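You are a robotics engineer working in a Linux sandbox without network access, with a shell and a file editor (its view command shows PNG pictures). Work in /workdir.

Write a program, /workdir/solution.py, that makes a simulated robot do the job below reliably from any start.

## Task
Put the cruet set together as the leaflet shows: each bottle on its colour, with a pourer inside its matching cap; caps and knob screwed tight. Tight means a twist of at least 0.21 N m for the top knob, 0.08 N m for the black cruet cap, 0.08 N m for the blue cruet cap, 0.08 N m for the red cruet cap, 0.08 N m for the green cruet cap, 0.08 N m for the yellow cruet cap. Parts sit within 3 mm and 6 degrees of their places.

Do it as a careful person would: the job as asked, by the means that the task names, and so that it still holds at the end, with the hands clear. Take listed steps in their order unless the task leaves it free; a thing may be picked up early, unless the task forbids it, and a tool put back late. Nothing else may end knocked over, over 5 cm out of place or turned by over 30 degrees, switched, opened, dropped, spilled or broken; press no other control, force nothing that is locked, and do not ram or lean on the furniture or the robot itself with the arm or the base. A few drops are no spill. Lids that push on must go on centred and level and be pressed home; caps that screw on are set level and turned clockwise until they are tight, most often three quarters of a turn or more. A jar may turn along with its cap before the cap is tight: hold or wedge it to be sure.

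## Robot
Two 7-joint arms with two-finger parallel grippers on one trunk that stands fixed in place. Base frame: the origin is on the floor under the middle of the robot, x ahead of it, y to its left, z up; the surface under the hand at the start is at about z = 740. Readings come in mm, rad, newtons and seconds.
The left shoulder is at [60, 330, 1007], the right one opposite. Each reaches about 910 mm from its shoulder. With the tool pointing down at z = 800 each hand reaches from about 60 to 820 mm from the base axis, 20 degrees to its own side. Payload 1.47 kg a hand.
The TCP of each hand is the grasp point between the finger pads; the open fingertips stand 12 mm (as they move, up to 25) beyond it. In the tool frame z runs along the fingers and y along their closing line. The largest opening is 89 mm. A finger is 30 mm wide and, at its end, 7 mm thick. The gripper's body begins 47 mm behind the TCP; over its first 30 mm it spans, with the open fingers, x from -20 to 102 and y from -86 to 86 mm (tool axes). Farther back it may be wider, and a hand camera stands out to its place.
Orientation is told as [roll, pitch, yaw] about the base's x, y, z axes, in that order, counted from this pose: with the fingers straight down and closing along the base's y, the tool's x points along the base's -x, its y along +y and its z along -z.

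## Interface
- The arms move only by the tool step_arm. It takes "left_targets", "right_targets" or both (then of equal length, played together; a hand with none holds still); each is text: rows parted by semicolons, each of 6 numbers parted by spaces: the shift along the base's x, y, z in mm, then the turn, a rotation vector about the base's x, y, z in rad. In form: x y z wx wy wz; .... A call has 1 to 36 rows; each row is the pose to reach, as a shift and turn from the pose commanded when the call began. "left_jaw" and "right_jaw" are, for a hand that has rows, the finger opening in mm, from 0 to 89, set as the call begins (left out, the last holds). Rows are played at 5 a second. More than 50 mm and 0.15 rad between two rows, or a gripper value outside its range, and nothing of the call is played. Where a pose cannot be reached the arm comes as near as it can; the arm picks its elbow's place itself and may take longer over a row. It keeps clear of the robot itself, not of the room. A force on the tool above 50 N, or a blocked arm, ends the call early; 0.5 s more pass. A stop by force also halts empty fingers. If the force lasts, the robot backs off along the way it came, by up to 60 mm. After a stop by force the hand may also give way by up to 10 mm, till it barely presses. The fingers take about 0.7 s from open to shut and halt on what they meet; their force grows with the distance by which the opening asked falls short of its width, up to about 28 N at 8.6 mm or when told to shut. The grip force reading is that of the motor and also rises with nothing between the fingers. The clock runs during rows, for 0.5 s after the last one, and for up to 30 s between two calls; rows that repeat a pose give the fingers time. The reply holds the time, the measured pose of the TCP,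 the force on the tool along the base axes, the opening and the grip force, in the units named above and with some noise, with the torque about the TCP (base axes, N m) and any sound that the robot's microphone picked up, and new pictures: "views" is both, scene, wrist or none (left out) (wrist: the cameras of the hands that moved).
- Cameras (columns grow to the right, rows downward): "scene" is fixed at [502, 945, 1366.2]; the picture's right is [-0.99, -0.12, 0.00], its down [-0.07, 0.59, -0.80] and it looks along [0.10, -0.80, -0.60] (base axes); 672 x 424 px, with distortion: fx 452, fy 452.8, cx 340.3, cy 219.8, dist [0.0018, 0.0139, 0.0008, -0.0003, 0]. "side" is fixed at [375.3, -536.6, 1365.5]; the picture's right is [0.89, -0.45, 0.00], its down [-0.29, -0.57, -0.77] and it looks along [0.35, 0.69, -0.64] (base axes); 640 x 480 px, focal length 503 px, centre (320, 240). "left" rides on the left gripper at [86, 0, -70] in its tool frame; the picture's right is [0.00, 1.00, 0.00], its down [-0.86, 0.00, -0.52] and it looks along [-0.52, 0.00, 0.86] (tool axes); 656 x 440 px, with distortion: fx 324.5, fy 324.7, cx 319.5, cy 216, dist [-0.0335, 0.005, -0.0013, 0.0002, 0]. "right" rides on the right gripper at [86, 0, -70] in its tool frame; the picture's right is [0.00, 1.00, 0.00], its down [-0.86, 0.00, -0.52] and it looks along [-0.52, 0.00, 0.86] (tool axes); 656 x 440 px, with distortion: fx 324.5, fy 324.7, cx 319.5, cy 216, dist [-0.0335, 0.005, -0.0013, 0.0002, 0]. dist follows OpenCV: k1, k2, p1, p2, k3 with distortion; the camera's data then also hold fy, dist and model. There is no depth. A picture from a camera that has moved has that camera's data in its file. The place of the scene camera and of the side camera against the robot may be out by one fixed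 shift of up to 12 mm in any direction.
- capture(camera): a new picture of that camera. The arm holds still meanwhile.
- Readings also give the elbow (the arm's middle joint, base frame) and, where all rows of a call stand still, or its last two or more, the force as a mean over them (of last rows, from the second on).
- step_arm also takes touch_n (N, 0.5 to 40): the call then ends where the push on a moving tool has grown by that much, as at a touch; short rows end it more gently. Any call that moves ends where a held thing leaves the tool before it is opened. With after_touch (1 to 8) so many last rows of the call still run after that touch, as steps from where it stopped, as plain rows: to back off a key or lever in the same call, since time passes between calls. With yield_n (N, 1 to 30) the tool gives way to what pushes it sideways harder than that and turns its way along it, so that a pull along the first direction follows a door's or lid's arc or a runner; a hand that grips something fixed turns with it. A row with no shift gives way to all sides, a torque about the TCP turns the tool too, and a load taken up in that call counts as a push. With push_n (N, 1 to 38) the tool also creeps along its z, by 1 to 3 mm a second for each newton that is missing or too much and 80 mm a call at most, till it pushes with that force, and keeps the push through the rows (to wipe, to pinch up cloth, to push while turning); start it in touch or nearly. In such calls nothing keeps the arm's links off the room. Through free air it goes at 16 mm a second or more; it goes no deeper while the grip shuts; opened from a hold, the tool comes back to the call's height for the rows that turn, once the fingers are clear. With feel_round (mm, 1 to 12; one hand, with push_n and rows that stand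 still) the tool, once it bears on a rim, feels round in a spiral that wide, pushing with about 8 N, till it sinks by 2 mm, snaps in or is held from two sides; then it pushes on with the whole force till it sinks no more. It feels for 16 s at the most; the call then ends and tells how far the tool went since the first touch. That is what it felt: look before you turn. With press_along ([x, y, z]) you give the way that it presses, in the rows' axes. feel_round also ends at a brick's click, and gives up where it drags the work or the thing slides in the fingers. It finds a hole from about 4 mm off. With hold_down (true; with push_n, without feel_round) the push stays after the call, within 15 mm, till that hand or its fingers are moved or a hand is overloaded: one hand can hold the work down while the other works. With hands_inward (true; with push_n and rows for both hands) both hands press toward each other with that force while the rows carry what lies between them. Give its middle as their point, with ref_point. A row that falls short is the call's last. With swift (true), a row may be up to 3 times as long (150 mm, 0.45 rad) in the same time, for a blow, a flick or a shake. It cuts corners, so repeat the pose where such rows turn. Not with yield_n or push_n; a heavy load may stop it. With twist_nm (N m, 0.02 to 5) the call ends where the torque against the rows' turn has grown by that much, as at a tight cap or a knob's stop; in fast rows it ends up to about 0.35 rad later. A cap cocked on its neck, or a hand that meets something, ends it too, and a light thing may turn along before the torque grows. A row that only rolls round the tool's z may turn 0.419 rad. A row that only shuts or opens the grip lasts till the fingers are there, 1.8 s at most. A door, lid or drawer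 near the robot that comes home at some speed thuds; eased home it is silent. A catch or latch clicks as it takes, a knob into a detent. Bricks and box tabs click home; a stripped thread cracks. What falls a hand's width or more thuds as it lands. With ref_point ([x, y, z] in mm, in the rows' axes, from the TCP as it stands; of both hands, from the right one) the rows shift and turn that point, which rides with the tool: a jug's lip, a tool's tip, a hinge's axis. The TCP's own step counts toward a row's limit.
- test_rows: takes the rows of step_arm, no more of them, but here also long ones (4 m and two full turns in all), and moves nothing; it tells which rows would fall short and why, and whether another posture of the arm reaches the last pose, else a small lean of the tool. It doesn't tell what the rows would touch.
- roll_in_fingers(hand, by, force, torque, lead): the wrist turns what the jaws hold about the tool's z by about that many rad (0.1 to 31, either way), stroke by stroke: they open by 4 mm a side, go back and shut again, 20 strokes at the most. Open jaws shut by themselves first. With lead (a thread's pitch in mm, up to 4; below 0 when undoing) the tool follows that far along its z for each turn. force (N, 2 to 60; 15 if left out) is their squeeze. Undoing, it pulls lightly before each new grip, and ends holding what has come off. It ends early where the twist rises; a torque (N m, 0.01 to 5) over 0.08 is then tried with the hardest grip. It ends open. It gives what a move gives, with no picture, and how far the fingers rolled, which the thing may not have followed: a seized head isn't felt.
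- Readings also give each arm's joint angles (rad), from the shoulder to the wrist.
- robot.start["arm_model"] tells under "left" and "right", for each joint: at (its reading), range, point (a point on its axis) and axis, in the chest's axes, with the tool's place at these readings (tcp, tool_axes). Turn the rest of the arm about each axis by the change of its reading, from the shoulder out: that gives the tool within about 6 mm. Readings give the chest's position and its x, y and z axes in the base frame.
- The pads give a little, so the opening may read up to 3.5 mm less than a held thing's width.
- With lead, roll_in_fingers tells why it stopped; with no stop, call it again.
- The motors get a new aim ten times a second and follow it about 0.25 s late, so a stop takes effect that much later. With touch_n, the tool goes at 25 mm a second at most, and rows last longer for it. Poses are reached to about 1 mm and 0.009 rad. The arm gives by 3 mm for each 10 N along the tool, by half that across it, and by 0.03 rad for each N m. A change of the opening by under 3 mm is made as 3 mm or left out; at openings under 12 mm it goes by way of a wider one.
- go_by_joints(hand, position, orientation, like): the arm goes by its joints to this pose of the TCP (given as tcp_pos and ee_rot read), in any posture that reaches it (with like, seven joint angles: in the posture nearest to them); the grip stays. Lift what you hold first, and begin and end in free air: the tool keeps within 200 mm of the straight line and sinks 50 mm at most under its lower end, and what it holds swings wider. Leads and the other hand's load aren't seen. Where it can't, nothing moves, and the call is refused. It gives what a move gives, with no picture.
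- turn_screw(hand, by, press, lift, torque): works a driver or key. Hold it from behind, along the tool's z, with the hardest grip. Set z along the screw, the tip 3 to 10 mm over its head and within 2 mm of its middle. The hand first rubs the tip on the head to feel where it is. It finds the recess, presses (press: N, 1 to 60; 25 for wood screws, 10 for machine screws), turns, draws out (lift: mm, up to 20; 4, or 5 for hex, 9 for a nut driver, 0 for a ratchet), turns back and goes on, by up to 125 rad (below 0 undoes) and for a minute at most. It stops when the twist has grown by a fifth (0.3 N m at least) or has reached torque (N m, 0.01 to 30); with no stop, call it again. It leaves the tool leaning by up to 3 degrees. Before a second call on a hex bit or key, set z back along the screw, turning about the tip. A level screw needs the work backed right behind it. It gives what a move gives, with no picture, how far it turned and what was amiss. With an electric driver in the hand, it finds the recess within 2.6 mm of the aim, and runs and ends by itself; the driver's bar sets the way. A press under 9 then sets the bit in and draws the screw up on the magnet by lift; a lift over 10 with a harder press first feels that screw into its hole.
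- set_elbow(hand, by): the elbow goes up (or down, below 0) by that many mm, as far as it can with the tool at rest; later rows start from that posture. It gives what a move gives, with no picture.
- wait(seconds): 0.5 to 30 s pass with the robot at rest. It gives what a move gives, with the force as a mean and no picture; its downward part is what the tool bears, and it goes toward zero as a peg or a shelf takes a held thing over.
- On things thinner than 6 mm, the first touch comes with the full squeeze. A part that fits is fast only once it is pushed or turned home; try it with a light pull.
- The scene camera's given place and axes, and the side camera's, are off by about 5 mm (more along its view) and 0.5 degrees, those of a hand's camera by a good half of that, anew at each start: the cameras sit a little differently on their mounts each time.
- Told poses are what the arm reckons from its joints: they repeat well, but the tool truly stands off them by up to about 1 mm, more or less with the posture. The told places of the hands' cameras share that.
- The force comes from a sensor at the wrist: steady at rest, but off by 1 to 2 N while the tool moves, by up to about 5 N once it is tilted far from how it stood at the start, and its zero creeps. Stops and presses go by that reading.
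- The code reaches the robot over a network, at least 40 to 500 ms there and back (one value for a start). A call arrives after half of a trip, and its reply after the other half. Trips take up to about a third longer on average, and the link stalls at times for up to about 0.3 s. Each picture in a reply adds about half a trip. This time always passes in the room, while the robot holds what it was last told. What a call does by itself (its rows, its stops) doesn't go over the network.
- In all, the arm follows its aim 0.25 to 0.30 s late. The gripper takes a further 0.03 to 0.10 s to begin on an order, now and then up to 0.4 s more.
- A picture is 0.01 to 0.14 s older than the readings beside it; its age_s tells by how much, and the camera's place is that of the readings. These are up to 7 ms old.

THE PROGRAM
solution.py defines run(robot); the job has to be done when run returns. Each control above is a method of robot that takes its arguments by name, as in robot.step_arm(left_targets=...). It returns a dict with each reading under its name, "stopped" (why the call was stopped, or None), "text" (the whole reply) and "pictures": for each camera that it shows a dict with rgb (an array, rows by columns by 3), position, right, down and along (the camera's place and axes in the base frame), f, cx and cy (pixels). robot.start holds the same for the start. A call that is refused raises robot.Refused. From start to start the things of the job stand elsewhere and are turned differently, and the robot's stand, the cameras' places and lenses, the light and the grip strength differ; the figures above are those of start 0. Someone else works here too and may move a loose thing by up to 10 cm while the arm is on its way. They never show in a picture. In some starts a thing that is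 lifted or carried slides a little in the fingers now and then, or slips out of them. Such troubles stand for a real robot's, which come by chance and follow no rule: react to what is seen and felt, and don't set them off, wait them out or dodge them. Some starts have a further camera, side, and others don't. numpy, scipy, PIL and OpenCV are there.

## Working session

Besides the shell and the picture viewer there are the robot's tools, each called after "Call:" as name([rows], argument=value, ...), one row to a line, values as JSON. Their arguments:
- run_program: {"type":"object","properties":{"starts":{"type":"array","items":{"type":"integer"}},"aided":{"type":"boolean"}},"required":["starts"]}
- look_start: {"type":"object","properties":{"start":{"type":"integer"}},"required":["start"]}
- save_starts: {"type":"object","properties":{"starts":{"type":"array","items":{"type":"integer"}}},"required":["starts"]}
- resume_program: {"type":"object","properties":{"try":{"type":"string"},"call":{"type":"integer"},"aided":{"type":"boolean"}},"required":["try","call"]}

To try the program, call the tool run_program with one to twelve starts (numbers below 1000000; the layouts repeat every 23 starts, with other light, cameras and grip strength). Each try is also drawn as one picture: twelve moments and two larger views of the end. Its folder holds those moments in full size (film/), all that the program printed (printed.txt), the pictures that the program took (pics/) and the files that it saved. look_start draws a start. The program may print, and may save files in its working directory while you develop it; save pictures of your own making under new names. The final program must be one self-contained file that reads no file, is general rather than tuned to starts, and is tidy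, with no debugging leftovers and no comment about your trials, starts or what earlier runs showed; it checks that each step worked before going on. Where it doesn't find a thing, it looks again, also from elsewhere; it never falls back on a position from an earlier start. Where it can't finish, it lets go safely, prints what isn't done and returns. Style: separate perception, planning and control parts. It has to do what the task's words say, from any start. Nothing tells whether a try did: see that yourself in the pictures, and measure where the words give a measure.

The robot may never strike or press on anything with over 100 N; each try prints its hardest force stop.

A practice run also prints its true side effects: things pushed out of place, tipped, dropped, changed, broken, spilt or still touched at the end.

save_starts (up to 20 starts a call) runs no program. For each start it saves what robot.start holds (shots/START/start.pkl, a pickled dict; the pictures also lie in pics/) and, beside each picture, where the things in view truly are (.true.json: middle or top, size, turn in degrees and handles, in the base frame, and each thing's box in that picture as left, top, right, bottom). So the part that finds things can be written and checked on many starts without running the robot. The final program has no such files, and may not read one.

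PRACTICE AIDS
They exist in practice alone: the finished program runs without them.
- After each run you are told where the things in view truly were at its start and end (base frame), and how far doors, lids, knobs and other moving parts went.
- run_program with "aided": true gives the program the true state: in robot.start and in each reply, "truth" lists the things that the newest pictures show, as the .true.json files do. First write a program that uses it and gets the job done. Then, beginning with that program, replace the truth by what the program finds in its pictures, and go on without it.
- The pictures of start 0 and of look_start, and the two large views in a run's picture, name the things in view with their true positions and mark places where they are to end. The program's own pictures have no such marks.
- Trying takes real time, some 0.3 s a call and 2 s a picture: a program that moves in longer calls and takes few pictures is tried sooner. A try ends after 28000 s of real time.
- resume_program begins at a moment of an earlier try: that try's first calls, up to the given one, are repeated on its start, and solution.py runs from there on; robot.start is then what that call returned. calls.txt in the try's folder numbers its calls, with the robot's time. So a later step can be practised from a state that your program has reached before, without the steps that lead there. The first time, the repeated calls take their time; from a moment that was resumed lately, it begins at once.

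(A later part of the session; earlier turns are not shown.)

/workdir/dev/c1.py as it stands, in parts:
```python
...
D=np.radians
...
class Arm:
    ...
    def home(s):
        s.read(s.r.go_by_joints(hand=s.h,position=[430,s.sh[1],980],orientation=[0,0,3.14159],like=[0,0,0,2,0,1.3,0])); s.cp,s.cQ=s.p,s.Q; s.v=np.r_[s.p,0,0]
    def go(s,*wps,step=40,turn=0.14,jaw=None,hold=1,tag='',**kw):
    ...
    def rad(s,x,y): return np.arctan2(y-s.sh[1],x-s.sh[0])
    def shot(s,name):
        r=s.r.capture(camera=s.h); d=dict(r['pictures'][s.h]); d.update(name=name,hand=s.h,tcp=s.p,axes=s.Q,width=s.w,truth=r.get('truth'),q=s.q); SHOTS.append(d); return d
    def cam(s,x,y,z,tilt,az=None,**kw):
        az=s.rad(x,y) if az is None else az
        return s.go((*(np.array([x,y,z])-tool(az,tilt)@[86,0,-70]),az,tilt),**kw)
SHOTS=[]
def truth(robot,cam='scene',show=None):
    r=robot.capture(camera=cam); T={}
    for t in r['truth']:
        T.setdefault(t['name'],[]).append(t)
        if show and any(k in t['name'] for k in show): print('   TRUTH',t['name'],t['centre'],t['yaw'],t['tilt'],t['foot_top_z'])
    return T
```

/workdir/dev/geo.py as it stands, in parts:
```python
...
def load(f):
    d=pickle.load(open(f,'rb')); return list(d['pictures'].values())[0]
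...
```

```bash
cd /workdir; ls -la --time-style=full-iso runs/014_*/printed.txt; cat runs/014_start0/printed.txt | cut -c1-250
```

```text
-rw-r--r-- 1 agent agent 4309 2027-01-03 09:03:59.531556267 +0000 runs/014_start0/printed.txt
-rw-r--r-- 1 agent agent 4303 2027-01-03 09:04:03.112037613 +0000 runs/014_start1/printed.txt
-rw-r--r-- 1 agent agent 4274 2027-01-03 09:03:56.445994597 +0000 runs/014_start2/printed.txt
-rw-r--r-- 1 agent agent 4302 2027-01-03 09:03:58.143760219 +0000 runs/014_start3/printed.txt
 left 9.2 [399.9, 329.6, 930.4] [0.0, 0.433, 3.14] F [-0.3, 0.1, -0.1] T [-0.03, -0.02, -0.01] w 0.0 q [0.0, -0.73, -0.0, 2.92, -0.01, 0.51, 0.0] ["left joints allow a turn about the tool's z of: [3.84, -3.84]"]
 left 11.7 [399.9, 329.5, 930.1] [0.0, 0.438, 3.139] F [-0.4, -0.2, -0.1] T [0.02, -0.04, 0.01] w 88.9 q [0.0, -0.73, -0.0, 2.93, -0.01, 0.5, 0.0] ["left joints allow a turn about the tool's z of: [3.84, -3.84]"]
 right 13.8 [399.8, -330.6, 930.5] [-0.002, 0.433, 3.141] F [-0.1, 0.1, 0.3] T [-0.02, 0.01, -0.01] w 0.0 q [0.01, -0.73, -0.01, 2.92, -0.01, 0.51, 0.01] ["right joints allow a turn about the tool's z of: [3.84, -3.84]"]
 right 16.2 [400.0, -330.5, 930.6] [-0.001, 0.431, 3.142] F [-0.1, 0.1, 0.4] T [-0.01, 0.02, -0.01] w 88.9 q [0.01, -0.73, -0.01, 2.92, -0.01, 0.51, 0.01] ["right joints allow a turn about the tool's z of: [3.84, -3.84]"]
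 right 18.7 [330.3, -520.5, 950.2] [0.003, -0.002, 2.525] F [-0.2, 0.2, 0.1] T [-0.04, -0.03, 0.01] w 88.9 q [-0.38, -0.47, -0.21, 2.53, -0.11, 1.08, 0.1] ["right joints allow a turn about the tool's z of: [4.014, -4.014]"]
 left 21.1 [461.9, 588.7, 930.2] [0.007, 0.7, -2.567] F [0.0, -0.2, -0.1] T [0.01, 0.0, 0.02] w 88.9 q [-0.51, -0.18, -0.09, 2.7, -0.11, -0.08, 0.08] ["left joints allow a turn about the tool's z of: [4.014, -4.014]"]
 left 23.5 [644.5, 587.8, 932.9] [0.002, 0.628, -2.73] F [-0.4, -0.1, -0.1] T [0.0, -0.04, 0.0] w 88.9 q [-0.44, 0.29, 0.02, 2.06, -0.0, 0.16, -0.0] ["left joints allow a turn about the tool's z of: [3.84, -3.84]"]
 left 26.0 [641.1, 377.7, 932.5] [0.0, 0.626, -3.063] F [-0.5, -0.1, 0.0] T [0.0, -0.03, 0.02] w 88.9 q [-0.22, 0.13, 0.13, 2.28, -0.07, 0.11, 0.05] ["left joints allow a turn about the tool's z of: [3.84, -4.014]"]
 left 28.3 [458.8, 377.3, 930.3] [0.0, 0.702, -3.03] F [-0.1, -0.1, 0.0] T [0.0, 0.01, 0.02] w 88.9 q [-0.12, -0.48, 0.05, 2.95, 0.2, -0.04, -0.15] ["left joints allow a turn about the tool's z of: [4.014, -4.014]"]
 left 30.8 [460.8, 167.1, 931.1] [0.002, 0.702, 2.752] F [-0.3, -0.3, -0.1] T [0.01, -0.01, 0.04] w 88.9 q [0.38, -0.35, 0.05, 2.85, 0.21, -0.06, -0.16] ["left joints allow a turn about the tool's z of: [4.014, -4.189]"]
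 left 33.1 [642.4, 168.1, 932.3] [0.002, 0.63, 2.868] F [-0.2, -0.2, -0.2] T [0.0, -0.01, 0.03] w 88.9 q [0.26, 0.19, 0.01, 2.2, 0.01, 0.12, -0.01] ["left joints allow a turn about the tool's z of: [3.84, -3.84]"]
 left 35.6 [466.7, 246.3, 990.4] [0.002, 1.048, 2.934] F [0.0, -0.3, -0.1] T [-0.01, 0.02, 0.05] w 88.9 q [0.24, -0.48, -0.03, 3.04, 0.03, -0.46, -0.04] ["left joints allow a turn about the tool's z of: [4.712, -4.712]"]
 left 39.1 [542.9, 230.9, 1093.5] [-3.14, 1.223, -0.203] F [-0.3, -0.4, -0.2] T [-0.1, 0.04, 0.07] w 88.9 q [-0.94, 0.99, 1.34, 2.64, -0.27, -1.64, -0.94] ["left joints allow a turn about the tool's z of: [2.094, -5.061]"]
 left 41.2 [543.1, 230.4, 942.6] [-3.138, 1.223, -0.201] F [-0.3, -0.3, 0.0] T [-0.1, 0.07, 0.07] w 88.9 q [-0.91, 1.62, 1.03, 2.5, -0.84, -1.57, -1.29] ["left joints allow a turn about the tool's z of: [1.745, -4.538]"]
 left 43.3 [493.0, 299.2, 944.0] [0.054, 1.477, -3.105] F [-0.5, -0.4, -0.3] T [-0.05, 0.0, 0.07] w 88.9 q [-1.23, 2.05, 1.48, 2.9, -0.15, -1.66, -2.0] ['left hand out of reach, approached as far as the arm can: row 4 (row 4: joint 2, 6 at its end (1
 right 45.9 [460.1, -244.7, 931.2] [-0.002, 0.697, -2.937] F [-0.1, 0.1, 0.3] T [-0.01, 0.01, 0.0] w 88.9 q [0.2, -0.45, 0.01, 2.92, 0.02, -0.03, -0.01] ["right joints allow a turn about the tool's z of: [4.014, -4.014]"]
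 right 48.1 [642.8, -244.8, 932.2] [0.002, 0.628, -2.999] F [-0.2, -0.1, 0.3] T [0.01, 0.0, 0.0] w 88.9 q [0.15, 0.15, -0.0, 2.26, -0.01, 0.11, 0.01] ["right joints allow a turn about the tool's z of: [3.84, -3.84]"]
 right 50.7 [645.0, -52.5, 933.1] [0.003, 0.627, -2.702] F [-0.3, 0.2, 0.3] T [-0.04, 0.0, -0.04] w 88.9 q [0.36, 0.31, 0.08, 2.02, -0.11, 0.18, 0.09] ["right joints allow a turn about the tool's z of: [3.84, -3.84]"]
 right 53.1 [463.3, -53.2, 931.6] [-0.004, 0.698, -2.539] F [-0.3, 0.2, 0.4] T [-0.04, 0.02, -0.04] w 88.9 q [0.54, -0.14, 0.12, 2.66, 0.3, -0.07, -0.24] ["right joints allow a turn about the tool's z of: [4.189, -4.189]"]
```

```bash
cd /workdir && for s in 0 1 2 3; do cp runs/014_start$s/shots.pkl data/s$s.pkl; done; cat > dev/sh.py <<'E'
import sys,cv2,numpy as np,pickle
# usage: sh.py out cols scale gamma file idx...
out,cols,sc,g=sys.argv[1],int(sys.argv[2]),float(sys.argv[3]),float(sys.argv[4])
S=pickle.load(open(sys.argv[5],'rb')); idx=[int(i) for i in sys.argv[6:]] or range(len(S))
ims=[]
for i in idx:
    im=S[i]['rgb'][...,::-1]
    im=(255*(im/255.)**g).astype(np.uint8)
    im=cv2.resize(im,(int(656*sc),int(440*sc)),interpolation=cv2.INTER_CUBIC if sc>1 else cv2.INTER_AREA)
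    cv2.putText(im,'%d %s'%(i,S[i].get('name','')),(4,14),0,0.5,(0,255,255),1)
    ims.append(im)
while len(ims)%cols: ims.append(ims[0]*0)
cv2.imwrite(out,np.vstack([np.hstack(ims[i:i+cols]) for i in range(0,len(ims),cols)]))
E
python3 dev/sh.py tmp/a.png 3 1.0 0.8 data/s2.pkl 4 5 6 7 8 9 10 11 12 13 14 15
```

```text
(no output)
```

View /workdir/tmp/a.png

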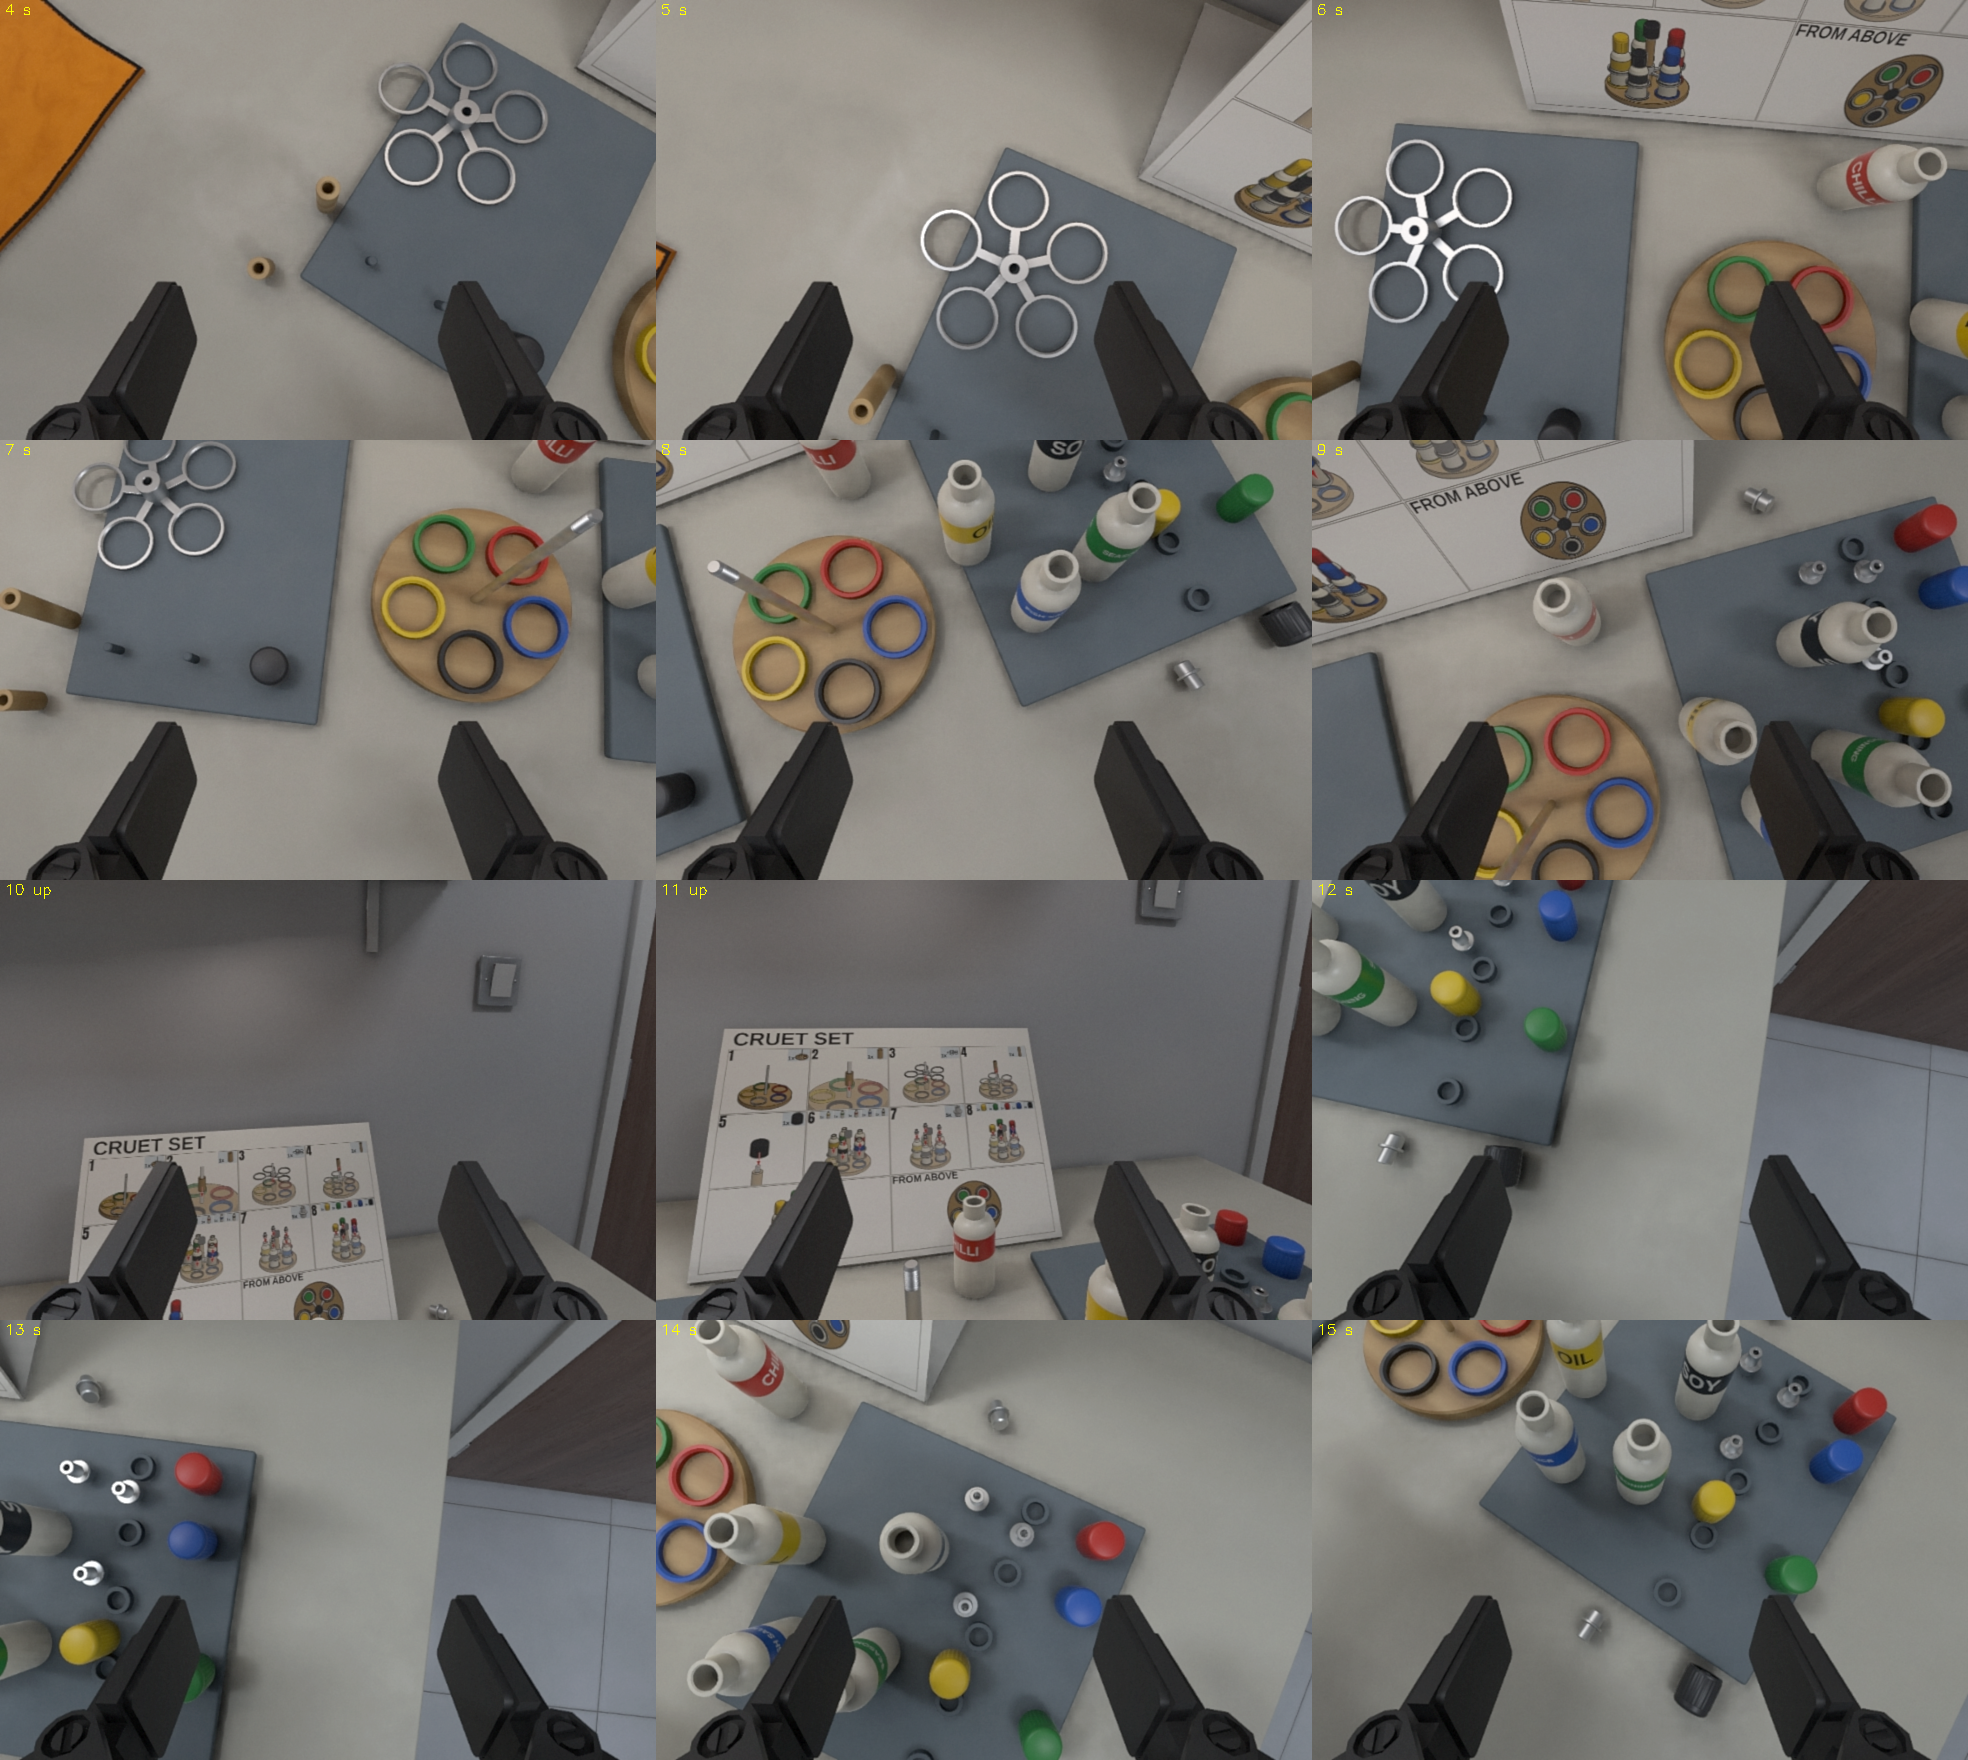

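```bash
cd /workdir && cat > dev/e10.py <<'E'
_log=open('log.txt','w')
def print(*a): _log.write(' '.join(map(str,a))+'\n'); _log.flush()
def run(robot):
    L,R=Arm(robot,'left'),Arm(robot,'right'); L.home(); R.home()
    for a in (L,R):
        a.go((380,a.sh[1],930,0,D(25)),jaw=0); a.shot('f0'); a.go([None]*5,jaw=89,hold=3); a.shot('f89')
    R.go((330,-520,950,R.rad(330,-520),0))
    for x,y,t in ((470,600,36),(670,600,33),(670,380,33),(470,380,36),(470,160,36),(670,160,33)):
        L.cam(x,y,1055,D(t)); L.shot('s')
    c=truth(robot)['cruet stand'][0]['centre']
    for k in (-135,-45,45,135):
        L.go((c[0],c[1],935,L.rad(*c[:2])+D(k),0),hold=2); L.shot('cal')
    L.go((330,520,950,L.rad(330,520),0))
    for x,y,t in ((470,-240,36),(690,-240,33),(690,-110,33),(470,-110,36),(470,20,36),(670,20,33)):
        R.cam(x,y,1055,D(t)); R.shot('s')
    pickle.dump(SHOTS,open('shots.pkl','wb'))
E
cat dev/c1.py dev/e10.py > solution.py
```

```text
(no output)
```

Call:
run_program(starts=[23,24,25,26,4,5,6,7,8,9,10,11], aided=true)

```text
start 23: the program ran to its end; ended at 63 s after 45 calls; force stops 0; side effects: none; picture: runs/015_start23/film.png
truly, at the start (base frame, mm): cruet stand middle [645.0, 214.0, 815.0], turned 2.0 degrees; short sleeve middle [483.0, 530.0, 768.0], turned -117.0 degrees; long sleeve middle [553.0, 571.0, 773.0], turned -62.0 degrees; ring guard middle [678.0, 412.0, 760.0], turned -87.0 degrees; black banded cruet middle [690.0, -69.0, 798.0], turned -43.0 degrees; pourer middle [456.0, -80.0, 753.0], turned -46.0 degrees; blue banded cruet middle [509.0, 31.0, 798.0], turned -87.0 degrees; pourer middle [748.0, -162.0, 763.0], turned -131.0 degrees; red banded cruet middle [683.0, 33.0, 798.0], turned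 61.0 degrees; pourer middle [601.0, -48.0, 763.0], turned -7.0 degrees; green banded cruet middle [560.0, -164.0, 798.0], turned -109.0 degrees; pourer middle [797.0, -62.0, 750.0], turned 154.0 degrees; yellow banded cruet middle [606.0, 63.0, 798.0], turned -41.0 degrees; pourer middle [762.0, -102.0, 763.0], turned -141.0 degrees; top knob middle [510.0, 375.0, 763.0], turned 90.0 degrees; black cruet cap middle [441.0, -179.0, 755.0], turned -83.0 degrees
truly, at the end (base frame, mm): cruet stand middle [645.0, 214.0, 815.0], turned 2.0 degrees; short sleeve middle [483.0, 530.0, 768.0], turned -117.0 degrees; long sleeve middle [553.0, 571.0, 773.0], turned -62.0 degrees; ring guard middle [678.0, 412.0, 760.0], turned -87.0 degrees; black banded cruet middle [690.0, -69.0, 798.0], turned -43.0 degrees; pourer middle [456.0, -80.0, 753.0], turned -46.0 degrees; blue banded cruet middle [509.0, 31.0, 798.0], turned -87.0 degrees; pourer middle [748.0, -162.0, 763.0], turned -131.0 degrees; red banded cruet middle [683.0, 33.0, 798.0], turned 61.0 degrees; pourer middle [601.0, -48.0, 763.0], turned -7.0 degrees; green banded cruet middle [560.0, -164.0, 798.0], turned -109.0 degrees; pourer middle [797.0, -62.0, 750.0], turned 154.0 degrees; yellow banded cruet middle [606.0, 63.0, 798.0], turned -41.0 degrees; pourer middle [762.0, -102.0, 763.0], turned -141.0 degrees; top knob middle [510.0, 375.0, 763.0], turned 90.0 degrees; black cruet cap middle [441.0, -179.0, 755.0], turned -83.0 degrees

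start 24: the program ran to its end; ended at 62 s after 45 calls; force stops 0; side effects: none; picture: runs/015_start24/film.png
truly, at the start (base frame, mm): cruet stand middle [609.0, 264.0, 815.0], turned -88.0 degrees; short sleeve middle [547.0, 625.0, 758.0], turned -65.0 degrees; long sleeve middle [477.0, 590.0, 783.0], turned -110.0 degrees; ring guard middle [649.0, 495.0, 760.0], turned -90.0 degrees; black banded cruet middle [497.0, -22.0, 798.0], turned -99.0 degrees; pourer middle [528.0, -86.0, 763.0], turned 171.0 degrees; blue banded cruet middle [533.0, 175.0, 761.0], turned -157.0 degrees; pourer middle [571.0, 32.0, 763.0], turned -5.0 degrees; red banded cruet middle [739.0, 116.0, 798.0], turned 103.0 degrees; pourer middle [683.0, -118.0, 763.0], turned -179.0 degrees; green banded cruet middle [731.0, -19.0, 798.0], turned 73.0 degrees; pourer middle [429.0, 36.0, 750.0], turned 99.0 degrees; yellow banded cruet middle [641.0, 79.0, 798.0], turned 145.0 degrees; pourer middle [596.0, -21.0, 763.0], turned -54.0 degrees; top knob middle [510.0, 425.0, 763.0], turned 90.0 degrees; black cruet cap middle [555.0, -133.0, 766.0], turned 90.0 degrees
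truly, at the end (base frame, mm): cruet stand middle [609.0, 264.0, 815.0], turned -88.0 degrees; short sleeve middle [547.0, 625.0, 758.0], turned -65.0 degrees; long sleeve middle [477.0, 590.0, 783.0], turned -110.0 degrees; ring guard middle [649.0, 495.0, 760.0], turned -90.0 degrees; black banded cruet middle [497.0, -22.0, 798.0], turned -99.0 degrees; pourer middle [528.0, -86.0, 763.0], turned 171.0 degrees; blue banded cruet middle [533.0, 175.0, 761.0], turned -157.0 degrees; pourer middle [571.0, 32.0, 763.0], turned -5.0 degrees; red banded cruet middle [739.0, 116.0, 798.0], turned 103.0 degrees; pourer middle [683.0, -118.0, 763.0], turned -179.0 degrees; green banded cruet middle [731.0, -19.0, 798.0], turned 73.0 degrees; pourer middle [429.0, 36.0, 750.0], turned 99.0 degrees; yellow banded cruet middle [641.0, 79.0, 798.0], turned 145.0 degrees; pourer middle [596.0, -21.0, 763.0], turned -54.0 degrees; top knob middle [510.0, 425.0, 763.0], turned 90.0 degrees; black cruet cap middle [555.0, -133.0, 766.0], turned 90.0 degrees

start 25: the program ran to its end; ended at 61 s after 45 calls; force stops 0; side effects: none; picture: runs/015_start25/film.png
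truly, at the start (base frame, mm): cruet stand middle [593.0, 252.0, 815.0], turned -93.0 degrees; short sleeve middle [455.0, 640.0, 758.0], turned -13.0 degrees; long sleeve middle [534.0, 625.0, 773.0], turned 49.0 degrees; ring guard middle [667.0, 568.0, 760.0], turned 180.0 degrees; black banded cruet middle [665.0, 5.0, 798.0], turned -90.0 degrees; pourer middle [805.0, -3.0, 750.0], turned -69.0 degrees; blue banded cruet middle [542.0, 76.0, 798.0], turned 77.0 degrees; pourer middle [434.0, -30.0, 750.0], turned 146.0 degrees; red banded cruet middle [739.0, 191.0, 788.0], turned -148.0 degrees; pourer middle [636.0, -48.0, 763.0], turned -34.0 degrees; green banded cruet middle [565.0, 5.0, 798.0], turned -90.0 degrees; pourer middle [722.0, -19.0, 763.0], turned -59.0 degrees; yellow banded cruet middle [624.0, 108.0, 798.0], turned -58.0 degrees; pourer middle [710.0, -67.0, 763.0], turned 92.0 degrees; top knob middle [510.0, 425.0, 763.0], turned 90.0 degrees; black cruet cap middle [441.0, -135.0, 755.0], turned 96.0 degrees
truly, at the end (base frame, mm): cruet stand middle [593.0, 252.0, 815.0], turned -93.0 degrees; short sleeve middle [455.0, 640.0, 758.0], turned -13.0 degrees; long sleeve middle [534.0, 625.0, 773.0], turned 49.0 degrees; ring guard middle [667.0, 568.0, 760.0], turned 180.0 degrees; black banded cruet middle [665.0, 5.0, 798.0], turned -90.0 degrees; pourer middle [805.0, -3.0, 750.0], turned -69.0 degrees; blue banded cruet middle [542.0, 76.0, 798.0], turned 77.0 degrees; pourer middle [434.0, -30.0, 750.0], turned 146.0 degrees; red banded cruet middle [739.0, 191.0, 788.0], turned -148.0 degrees; pourer middle [636.0, -48.0, 763.0], turned -34.0 degrees; green banded cruet middle [565.0, 5.0, 798.0], turned -90.0 degrees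; pourer middle [722.0, -19.0, 763.0], turned -59.0 degrees; yellow banded cruet middle [624.0, 108.0, 798.0], turned -58.0 degrees; pourer middle [710.0, -67.0, 763.0], turned 92.0 degrees; top knob middle [510.0, 425.0, 763.0], turned 90.0 degrees; black cruet cap middle [441.0, -135.0, 755.0], turned 96.0 degrees

start 26: the program ran to its end; ended at 61 s after 45 calls; force stops 0; side effects: none; picture: runs/015_start26/film.png
truly, at the start (base frame, mm): cruet stand middle [591.0, 204.0, 815.0], turned -91.0 degrees; short sleeve middle [563.0, 588.0, 749.0], turned -1.0 degrees; long sleeve middle [529.0, 570.0, 773.0], turned 149.0 degrees; ring guard middle [667.0, 408.0, 760.0], turned -6.0 degrees; black banded cruet middle [713.0, -63.0, 798.0], turned -23.0 degrees; pourer middle [696.0, -8.0, 763.0], turned -139.0 degrees; blue banded cruet middle [515.0, 30.0, 798.0], turned -90.0 degrees; pourer middle [517.0, -53.0, 763.0], turned 90.0 degrees; red banded cruet middle [726.0, 95.0, 788.0], turned -91.0 degrees; pourer middle [609.0, -196.0, 763.0], turned -4.0 degrees; green banded cruet middle [568.0, -55.0, 798.0], turned 108.0 degrees; pourer middle [675.0, -120.0, 763.0], turned -90.0 degrees; yellow banded cruet middle [649.0, 66.0, 798.0], turned -1.0 degrees; pourer middle [623.0, -73.0, 763.0], turned 85.0 degrees; top knob middle [533.0, 372.0, 763.0], turned -172.0 degrees; black cruet cap middle [555.0, -183.0, 766.0], turned 90.0 degrees
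truly, at the end (base frame, mm): cruet stand middle [591.0, 204.0, 815.0], turned -91.0 degrees; short sleeve middle [563.0, 588.0, 749.0], turned -1.0 degrees; long sleeve middle [529.0, 570.0, 773.0], turned 149.0 degrees; ring guard middle [667.0, 408.0, 760.0], turned -6.0 degrees; black banded cruet middle [713.0, -63.0, 798.0], turned -23.0 degrees; pourer middle [696.0, -8.0, 763.0], turned -139.0 degrees; blue banded cruet middle [515.0, 30.0, 798.0], turned -90.0 degrees; pourer middle [517.0, -53.0, 763.0], turned 90.0 degrees; red banded cruet middle [726.0, 95.0, 788.0], turned -91.0 degrees; pourer middle [609.0, -196.0, 763.0], turned -4.0 degrees; green banded cruet middle [568.0, -55.0, 798.0], turned 108.0 degrees; pourer middle [675.0, -120.0, 763.0], turned -90.0 degrees; yellow banded cruet middle [649.0, 66.0, 798.0], turned -1.0 degrees; pourer middle [623.0, -73.0, 763.0], turned 85.0 degrees; top knob middle [533.0, 372.0, 763.0], turned -172.0 degrees; black cruet cap middle [555.0, -183.0, 766.0], turned 90.0 degrees

start 4: the program ran to its end; ended at 65 s after 45 calls; force stops 0; side effects: none; picture: runs/015_start4/film.png
truly, at the start (base frame, mm): cruet stand middle [591.0, 159.0, 815.0], turned -85.0 degrees; short sleeve middle [629.0, 529.0, 749.0], turned 178.0 degrees; long sleeve middle [581.0, 524.0, 773.0], turned -65.0 degrees; ring guard middle [649.0, 395.0, 760.0], turned -90.0 degrees; black banded cruet middle [665.0, -87.0, 798.0], turned -88.0 degrees; pourer middle [742.0, -210.0, 763.0], turned 177.0 degrees; blue banded cruet middle [554.0, 13.0, 798.0], turned 10.0 degrees; pourer middle [708.0, -147.0, 763.0], turned -51.0 degrees; red banded cruet middle [745.0, 103.0, 788.0], turned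 -92.0 degrees; pourer middle [458.0, -137.0, 753.0], turned -173.0 degrees; green banded cruet middle [511.0, -94.0, 798.0], turned 101.0 degrees; pourer middle [653.0, -148.0, 763.0], turned -155.0 degrees; yellow banded cruet middle [644.0, 1.0, 798.0], turned 49.0 degrees; pourer middle [590.0, -107.0, 763.0], turned -4.0 degrees; top knob middle [510.0, 325.0, 763.0], turned 90.0 degrees; black cruet cap middle [438.0, -73.0, 755.0], turned -78.0 degrees
truly, at the end (base frame, mm): cruet stand middle [591.0, 159.0, 815.0], turned -85.0 degrees; short sleeve middle [629.0, 529.0, 749.0], turned 178.0 degrees; long sleeve middle [581.0, 524.0, 773.0], turned -65.0 degrees; ring guard middle [649.0, 395.0, 760.0], turned -90.0 degrees; black banded cruet middle [665.0, -87.0, 798.0], turned -88.0 degrees; pourer middle [742.0, -210.0, 763.0], turned 177.0 degrees; blue banded cruet middle [554.0, 13.0, 798.0], turned 10.0 degrees; pourer middle [708.0, -147.0, 763.0], turned -51.0 degrees; red banded cruet middle [745.0, 103.0, 788.0], turned -92.0 degrees; pourer middle [458.0, -137.0, 753.0], turned -173.0 degrees; green banded cruet middle [511.0, -94.0, 798.0], turned 101.0 degrees; pourer middle [653.0, -148.0, 763.0], turned -155.0 degrees; yellow banded cruet middle [644.0, 1.0, 798.0], turned 49.0 degrees; pourer middle [590.0, -107.0, 763.0], turned -4.0 degrees; top knob middle [510.0, 325.0, 763.0], turned 90.0 degrees; black cruet cap middle [438.0, -73.0, 755.0], turned -78.0 degrees

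start 5: the program ran to its end; ended at 61 s after 45 calls; force stops 0; side effects: none; picture: runs/015_start5/film.png
truly, at the start (base frame, mm): cruet stand middle [608.0, 261.0, 815.0], turned -5.0 degrees; short sleeve middle [505.0, 508.0, 768.0], turned -41.0 degrees; long sleeve middle [569.0, 635.0, 773.0], turned -96.0 degrees; ring guard middle [634.0, 493.0, 760.0], turned 90.0 degrees; black banded cruet middle [665.0, 5.0, 798.0], turned -90.0 degrees; pourer middle [617.0, 19.0, 763.0], turned -128.0 degrees; blue banded cruet middle [553.0, 99.0, 798.0], turned -156.0 degrees; pourer middle [487.0, 31.0, 763.0], turned 155.0 degrees; red banded cruet middle [701.0, 101.0, 798.0], turned -54.0 degrees; pourer middle [723.0, 30.0, 763.0], turned -27.0 degrees; green banded cruet middle [565.0, 5.0, 798.0], turned -90.0 degrees; pourer middle [573.0, -76.0, 763.0], turned -26.0 degrees; yellow banded cruet middle [629.0, 105.0, 798.0], turned 174.0 degrees; pourer middle [761.0, 36.0, 763.0], turned -2.0 degrees; top knob middle [510.0, 425.0, 763.0], turned 90.0 degrees; black cruet cap middle [519.0, -100.0, 766.0], turned -172.0 degrees
truly, at the end (base frame, mm): cruet stand middle [608.0, 261.0, 815.0], turned -5.0 degrees; short sleeve middle [505.0, 508.0, 768.0], turned -41.0 degrees; long sleeve middle [569.0, 635.0, 773.0], turned -96.0 degrees; ring guard middle [634.0, 493.0, 760.0], turned 90.0 degrees; black banded cruet middle [665.0, 5.0, 798.0], turned -90.0 degrees; pourer middle [617.0, 19.0, 763.0], turned -128.0 degrees; blue banded cruet middle [553.0, 99.0, 798.0], turned -156.0 degrees; pourer middle [487.0, 31.0, 763.0], turned 155.0 degrees; red banded cruet middle [701.0, 101.0, 798.0], turned -54.0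 degrees; pourer middle [723.0, 30.0, 763.0], turned -27.0 degrees; green banded cruet middle [565.0, 5.0, 798.0], turned -90.0 degrees; pourer middle [573.0, -76.0, 763.0], turned -26.0 degrees; yellow banded cruet middle [629.0, 105.0, 798.0], turned 174.0 degrees; pourer middle [761.0, 36.0, 763.0], turned -2.0 degrees; top knob middle [510.0, 425.0, 763.0], turned 90.0 degrees; black cruet cap middle [519.0, -100.0, 766.0], turned -172.0 degrees

start 6: the program ran to its end; ended at 62 s after 45 calls; force stops 0; side effects: none; picture: runs/015_start6/film.png
truly, at the start (base frame, mm): cruet stand middle [572.0, 102.0, 815.0], turned 75.0 degrees; short sleeve middle [672.0, 304.0, 768.0], turned 103.0 degrees; long sleeve middle [557.0, 378.0, 783.0], turned -97.0 degrees; ring guard middle [687.0, 455.0, 760.0], turned 70.0 degrees; black banded cruet middle [686.0, -132.0, 798.0], turned 130.0 degrees; pourer middle [768.0, -142.0, 763.0], turned 173.0 degrees; blue banded cruet middle [565.0, -70.0, 798.0], turned -90.0 degrees; pourer middle [584.0, -237.0, 763.0], turned -121.0 degrees; red banded cruet middle [779.0, 96.0, 788.0], turned 59.0 degrees; pourer middle [538.0, -167.0, 763.0], turned 106.0 degrees; green banded cruet middle [615.0, -145.0, 798.0], turned -90.0 degrees; pourer middle [704.0, -210.0, 763.0], turned 178.0 degrees; yellow banded cruet middle [695.0, -56.0, 798.0], turned -155.0 degrees; pourer middle [792.0, -190.0, 763.0], turned -9.0 degrees; top knob middle [560.0, 275.0, 763.0], turned 90.0 degrees; black cruet cap middle [646.0, -200.0, 766.0], turned -62.0 degrees
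truly, at the end (base frame, mm): cruet stand middle [572.0, 102.0, 815.0], turned 75.0 degrees; short sleeve middle [672.0, 304.0, 768.0], turned 103.0 degrees; long sleeve middle [557.0, 378.0, 783.0], turned -97.0 degrees; ring guard middle [687.0, 455.0, 760.0], turned 70.0 degrees; black banded cruet middle [686.0, -132.0, 798.0], turned 130.0 degrees; pourer middle [768.0, -142.0, 763.0], turned 173.0 degrees; blue banded cruet middle [565.0, -70.0, 798.0], turned -90.0 degrees; pourer middle [584.0, -237.0, 763.0], turned -121.0 degrees; red banded cruet middle [779.0, 96.0, 788.0], turned 59.0 degrees; pourer middle [538.0, -167.0, 763.0], turned 106.0 degrees; green banded cruet middle [615.0, -145.0, 798.0], turned -90.0 degrees; pourer middle [704.0, -210.0, 763.0], turned 178.0 degrees; yellow banded cruet middle [695.0, -56.0, 798.0], turned -155.0 degrees; pourer middle [792.0, -190.0, 763.0], turned -9.0 degrees; top knob middle [560.0, 275.0, 763.0], turned 90.0 degrees; black cruet cap middle [646.0, -200.0, 766.0], turned -62.0 degrees

start 7: the program ran to its end; ended at 67 s after 45 calls; force stops 0; side effects: none; picture: runs/015_start7/film.png
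truly, at the start (base frame, mm): cruet stand middle [639.0, 200.0, 815.0], turned -101.0 degrees; short sleeve middle [500.0, 557.0, 768.0], turned -87.0 degrees; long sleeve middle [457.0, 587.0, 773.0], turned 140.0 degrees; ring guard middle [649.0, 537.0, 760.0], turned 1.0 degrees; black banded cruet middle [558.0, -204.0, 798.0], turned 120.0 degrees; pourer middle [648.0, -85.0, 763.0], turned -15.0 degrees; blue banded cruet middle [515.0, 30.0, 798.0], turned -90.0 degrees; pourer middle [613.0, -39.0, 763.0], turned -40.0 degrees; red banded cruet middle [676.0, 32.0, 798.0], turned -66.0 degrees; pourer middle [753.0, -18.0, 763.0], turned -117.0 degrees; green banded cruet middle [522.0, -74.0, 798.0], turned 174.0 degrees; pourer middle [570.0, -48.0, 763.0], turned 175.0 degrees; yellow banded cruet middle [615.0, 30.0, 798.0], turned -90.0 degrees; pourer middle [747.0, -81.0, 763.0], turned 107.0 degrees; top knob middle [510.0, 375.0, 763.0], turned 90.0 degrees; black cruet cap middle [584.0, -130.0, 766.0], turned 121.0 degrees
truly, at the end (base frame, mm): cruet stand middle [639.0, 200.0, 815.0], turned -101.0 degrees; short sleeve middle [500.0, 557.0, 768.0], turned -87.0 degrees; long sleeve middle [457.0, 587.0, 773.0], turned 140.0 degrees; ring guard middle [649.0, 537.0, 760.0], turned 1.0 degrees; black banded cruet middle [558.0, -204.0, 798.0], turned 120.0 degrees; pourer middle [648.0, -85.0, 763.0], turned -15.0 degrees; blue banded cruet middle [515.0, 30.0, 798.0], turned -90.0 degrees; pourer middle [613.0, -39.0, 763.0], turned -40.0 degrees; red banded cruet middle [676.0, 32.0, 798.0], turned -66.0 degrees; pourer middle [753.0, -18.0, 763.0], turned -117.0 degrees; green banded cruet middle [522.0, -74.0, 798.0], turned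 174.0 degrees; pourer middle [570.0, -48.0, 763.0], turned 175.0 degrees; yellow banded cruet middle [615.0, 30.0, 798.0], turned -90.0 degrees; pourer middle [747.0, -81.0, 763.0], turned 107.0 degrees; top knob middle [510.0, 375.0, 763.0], turned 90.0 degrees; black cruet cap middle [584.0, -130.0, 766.0], turned 121.0 degrees

start 8: the program ran to its end; ended at 61 s after 45 calls; force stops 0; side effects: none; picture: runs/015_start8/film.png
truly, at the start (base frame, mm): cruet stand middle [585.0, 100.0, 815.0], turned -90.0 degrees; short sleeve middle [502.0, 482.0, 749.0], turned -173.0 degrees; long sleeve middle [475.0, 478.0, 773.0], turned -176.0 degrees; ring guard middle [648.0, 307.0, 760.0], turned 92.0 degrees; black banded cruet middle [665.0, -145.0, 798.0], turned -90.0 degrees; pourer middle [633.0, -231.0, 763.0], turned 58.0 degrees; blue banded cruet middle [515.0, -70.0, 798.0], turned -90.0 degrees; pourer middle [531.0, -245.0, 763.0], turned -100.0 degrees; red banded cruet middle [733.0, 34.0, 760.0], turned -5.0 degrees; pourer middle [557.0, -288.0, 763.0], turned 143.0 degrees; green banded cruet middle [591.0, -161.0, 798.0], turned -120.0 degrees; pourer middle [634.0, -297.0, 763.0], turned 6.0 degrees; yellow banded cruet middle [615.0, -70.0, 798.0], turned -90.0 degrees; pourer middle [716.0, -192.0, 763.0], turned 104.0 degrees; top knob middle [510.0, 275.0, 763.0], turned 90.0 degrees; black cruet cap middle [481.0, -133.0, 766.0], turned 77.0 degrees
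truly, at the end (base frame, mm): cruet stand middle [585.0, 100.0, 815.0], turned -90.0 degrees; short sleeve middle [502.0, 482.0, 749.0], turned -173.0 degrees; long sleeve middle [475.0, 478.0, 773.0], turned -176.0 degrees; ring guard middle [648.0, 307.0, 760.0], turned 92.0 degrees; black banded cruet middle [665.0, -145.0, 798.0], turned -90.0 degrees; pourer middle [633.0, -231.0, 763.0], turned 58.0 degrees; blue banded cruet middle [515.0, -70.0, 798.0], turned -90.0 degrees; pourer middle [531.0, -245.0, 763.0], turned -100.0 degrees; red banded cruet middle [733.0, 34.0, 760.0], turned -5.0 degrees; pourer middle [557.0, -288.0, 763.0], turned 143.0 degrees; green banded cruet middle [591.0, -161.0, 798.0], turned -120.0 degrees; pourer middle [634.0, -297.0, 763.0], turned 6.0 degrees; yellow banded cruet middle [615.0, -70.0, 798.0], turned -90.0 degrees; pourer middle [716.0, -192.0, 763.0], turned 104.0 degrees; top knob middle [510.0, 275.0, 763.0], turned 90.0 degrees; black cruet cap middle [481.0, -133.0, 766.0], turned 77.0 degrees

start 9: the program ran to its end; ended at 62 s after 45 calls; force stops 0; side effects: none; picture: runs/015_start9/film.png
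truly, at the start (base frame, mm): cruet stand middle [635.0, 200.0, 815.0], turned -90.0 degrees; short sleeve middle [632.0, 472.0, 768.0], turned -58.0 degrees; long sleeve middle [661.0, 575.0, 773.0], turned 168.0 degrees; ring guard middle [745.0, 444.0, 760.0], turned 93.0 degrees; black banded cruet middle [715.0, -45.0, 798.0], turned -90.0 degrees; pourer middle [552.0, -75.0, 763.0], turned -23.0 degrees; blue banded cruet middle [565.0, 30.0, 798.0], turned -90.0 degrees; pourer middle [579.0, -19.0, 763.0], turned -60.0 degrees; red banded cruet middle [778.0, 137.0, 760.0], turned -178.0 degrees; pourer middle [525.0, -33.0, 763.0], turned 24.0 degrees; green banded cruet middle [803.0, -45.0, 798.0], turned -24.0 degrees; pourer middle [626.0, -117.0, 763.0], turned -89.0 degrees; yellow banded cruet middle [658.0, 57.0, 798.0], turned -133.0 degrees; pourer middle [634.0, -79.0, 763.0], turned 7.0 degrees; top knob middle [600.0, 362.0, 763.0], turned -157.0 degrees; black cruet cap middle [658.0, -25.0, 766.0], turned 128.0 degrees
truly, at the end (base frame, mm): cruet stand middle [635.0, 200.0, 815.0], turned -90.0 degrees; short sleeve middle [632.0, 472.0, 768.0], turned -58.0 degrees; long sleeve middle [661.0, 575.0, 773.0], turned 168.0 degrees; ring guard middle [745.0, 444.0, 760.0], turned 93.0 degrees; black banded cruet middle [715.0, -45.0, 798.0], turned -90.0 degrees; pourer middle [552.0, -75.0, 763.0], turned -23.0 degrees; blue banded cruet middle [565.0, 30.0, 798.0], turned -90.0 degrees; pourer middle [579.0, -19.0, 763.0], turned -60.0 degrees; red banded cruet middle [778.0, 137.0, 760.0], turned -178.0 degrees; pourer middle [525.0, -33.0, 763.0], turned 24.0 degrees; green banded cruet middle [803.0, -45.0, 798.0], turned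 -24.0 degrees; pourer middle [626.0, -117.0, 763.0], turned -89.0 degrees; yellow banded cruet middle [658.0, 57.0, 798.0], turned -133.0 degrees; pourer middle [634.0, -79.0, 763.0], turned 7.0 degrees; top knob middle [600.0, 362.0, 763.0], turned -157.0 degrees; black cruet cap middle [658.0, -25.0, 766.0], turned 128.0 degrees

start 10: the program ran to its end; ended at 63 s after 45 calls; force stops 0; side effects: none; picture: runs/015_start10/film.png
truly, at the start (base frame, mm): cruet stand middle [586.0, 315.0, 815.0], turned -91.0 degrees; short sleeve middle [482.0, 680.0, 758.0], turned -138.0 degrees; long sleeve middle [473.0, 557.0, 783.0], turned -119.0 degrees; ring guard middle [648.0, 655.0, 760.0], turned 73.0 degrees; black banded cruet middle [690.0, -54.0, 798.0], turned 122.0 degrees; pourer middle [724.0, 26.0, 763.0], turned -105.0 degrees; blue banded cruet middle [515.0, 130.0, 798.0], turned -90.0 degrees; pourer middle [468.0, 83.0, 763.0], turned 176.0 degrees; red banded cruet middle [751.0, 191.0, 788.0], turned -69.0 degrees; pourer middle [475.0, -3.0, 763.0], turned 176.0 degrees; green banded cruet middle [540.0, 60.0, 798.0], turned -159.0 degrees; pourer middle [779.0, 53.0, 751.0], turned -74.0 degrees; yellow banded cruet middle [615.0, 130.0, 798.0], turned -90.0 degrees; pourer middle [673.0, 4.0, 763.0], turned 104.0 degrees; top knob middle [631.0, 463.0, 763.0], turned -124.0 degrees; black cruet cap middle [666.0, 96.0, 766.0], turned -93.0 degrees
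truly, at the end (base frame, mm): cruet stand middle [514.0, 275.0, 815.0], turned -92.0 degrees; short sleeve middle [482.0, 680.0, 758.0], turned -138.0 degrees; long sleeve middle [473.0, 557.0, 783.0], turned -119.0 degrees; ring guard middle [648.0, 655.0, 760.0], turned 73.0 degrees; black banded cruet middle [690.0, -54.0, 798.0], turned 122.0 degrees; pourer middle [724.0, 26.0, 763.0], turned -105.0 degrees; blue banded cruet middle [515.0, 130.0, 798.0], turned -90.0 degrees; pourer middle [468.0, 83.0, 763.0], turned 176.0 degrees; red banded cruet middle [751.0, 191.0, 788.0], turned -69.0 degrees; pourer middle [475.0, -3.0, 763.0], turned 176.0 degrees; green banded cruet middle [540.0, 60.0, 798.0], turned -159.0 degrees; pourer middle [779.0, 53.0, 751.0], turned -74.0 degrees; yellow banded cruet middle [615.0, 130.0, 798.0], turned -90.0 degrees; pourer middle [673.0, 4.0, 763.0], turned 104.0 degrees; top knob middle [631.0, 463.0, 763.0], turned -124.0 degrees; black cruet cap middle [666.0, 96.0, 766.0], turned -93.0 degrees

start 11: the program ran to its end; ended at 70 s after 45 calls; force stops 0; side effects: none; picture: runs/015_start11/film.png
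truly, at the start (base frame, mm): cruet stand middle [707.0, 108.0, 815.0], turned 170.0 degrees; short sleeve middle [675.0, 455.0, 768.0], turned 112.0 degrees; long sleeve middle [576.0, 440.0, 783.0], turned 74.0 degrees; ring guard middle [699.0, 345.0, 760.0], turned -90.0 degrees; black banded cruet middle [715.0, -145.0, 798.0], turned -90.0 degrees; pourer middle [811.0, -237.0, 763.0], turned 19.0 degrees; blue banded cruet middle [601.0, -63.0, 798.0], turned -145.0 degrees; pourer middle [704.0, -237.0, 763.0], turned 149.0 degrees; red banded cruet middle [753.0, -53.0, 798.0], turned 89.0 degrees; pourer middle [665.0, -220.0, 763.0], turned -90.0 degrees; green banded cruet middle [530.0, -287.0, 798.0], turned -21.0 degrees; pourer middle [658.0, -152.0, 763.0], turned 39.0 degrees; yellow banded cruet middle [665.0, -70.0, 798.0], turned -90.0 degrees; pourer middle [538.0, -175.0, 763.0], turned -144.0 degrees; top knob middle [560.0, 275.0, 763.0], turned 90.0 degrees; black cruet cap middle [754.0, -231.0, 766.0], turned 83.0 degrees
truly, at the end (base frame, mm): cruet stand middle [707.0, 108.0, 815.0], turned 170.0 degrees; short sleeve middle [675.0, 455.0, 768.0], turned 112.0 degrees; long sleeve middle [576.0, 440.0, 783.0], turned 74.0 degrees; ring guard middle [699.0, 345.0, 760.0], turned -90.0 degrees; black banded cruet middle [715.0, -145.0, 798.0], turned -90.0 degrees; pourer middle [811.0, -237.0, 763.0], turned 19.0 degrees; blue banded cruet middle [601.0, -63.0, 798.0], turned -145.0 degrees; pourer middle [704.0, -237.0, 763.0], turned 149.0 degrees; red banded cruet middle [753.0, -53.0, 798.0], turned 89.0 degrees; pourer middle [665.0, -220.0, 763.0], turned -90.0 degrees; green banded cruet middle [530.0, -287.0, 798.0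], turned -21.0 degrees; pourer middle [658.0, -152.0, 763.0], turned 39.0 degrees; yellow banded cruet middle [665.0, -70.0, 798.0], turned -90.0 degrees; pourer middle [538.0, -175.0, 763.0], turned -144.0 degrees; top knob middle [560.0, 275.0, 763.0], turned 90.0 degrees; black cruet cap middle [754.0, -231.0, 766.0], turned 83.0 degrees
```

```bash
cd /workdir; ls -la --time-style=full-iso runs/015_*/printed.txt | cut -c30-; for s in 23 24 25 26 4 5 6 7 8 9 10 11; do cp runs/015_start$s/shots.pkl data/s$s.pkl; done; grep -l "out of reach" runs/015_*/log.txt; df -h . | tail -1; du -sh runs
```

```text
27-01-03 09:05:06.801997169 +0000 runs/015_start10/printed.txt
27-01-03 09:05:05.058079941 +0000 runs/015_start11/printed.txt
27-01-03 09:05:42.653998479 +0000 runs/015_start23/printed.txt
27-01-03 09:05:08.114638479 +0000 runs/015_start24/printed.txt
27-01-03 09:05:07.197330553 +0000 runs/015_start25/printed.txt
27-01-03 09:05:45.635104922 +0000 runs/015_start26/printed.txt
27-01-03 09:05:25.139159724 +0000 runs/015_start4/printed.txt
27-01-03 09:05:23.438097435 +0000 runs/015_start5/printed.txt
27-01-03 09:05:45.173645440 +0000 runs/015_start6/printed.txt
27-01-03 09:05:23.246412717 +0000 runs/015_start7/printed.txt
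27-01-03 09:05:42.870297377 +0000 runs/015_start8/printed.txt
27-01-03 09:05:24.967585914 +0000 runs/015_start9/printed.txt
/dev/vda        252G  2.4G   79G   3% /
666M	runs
```

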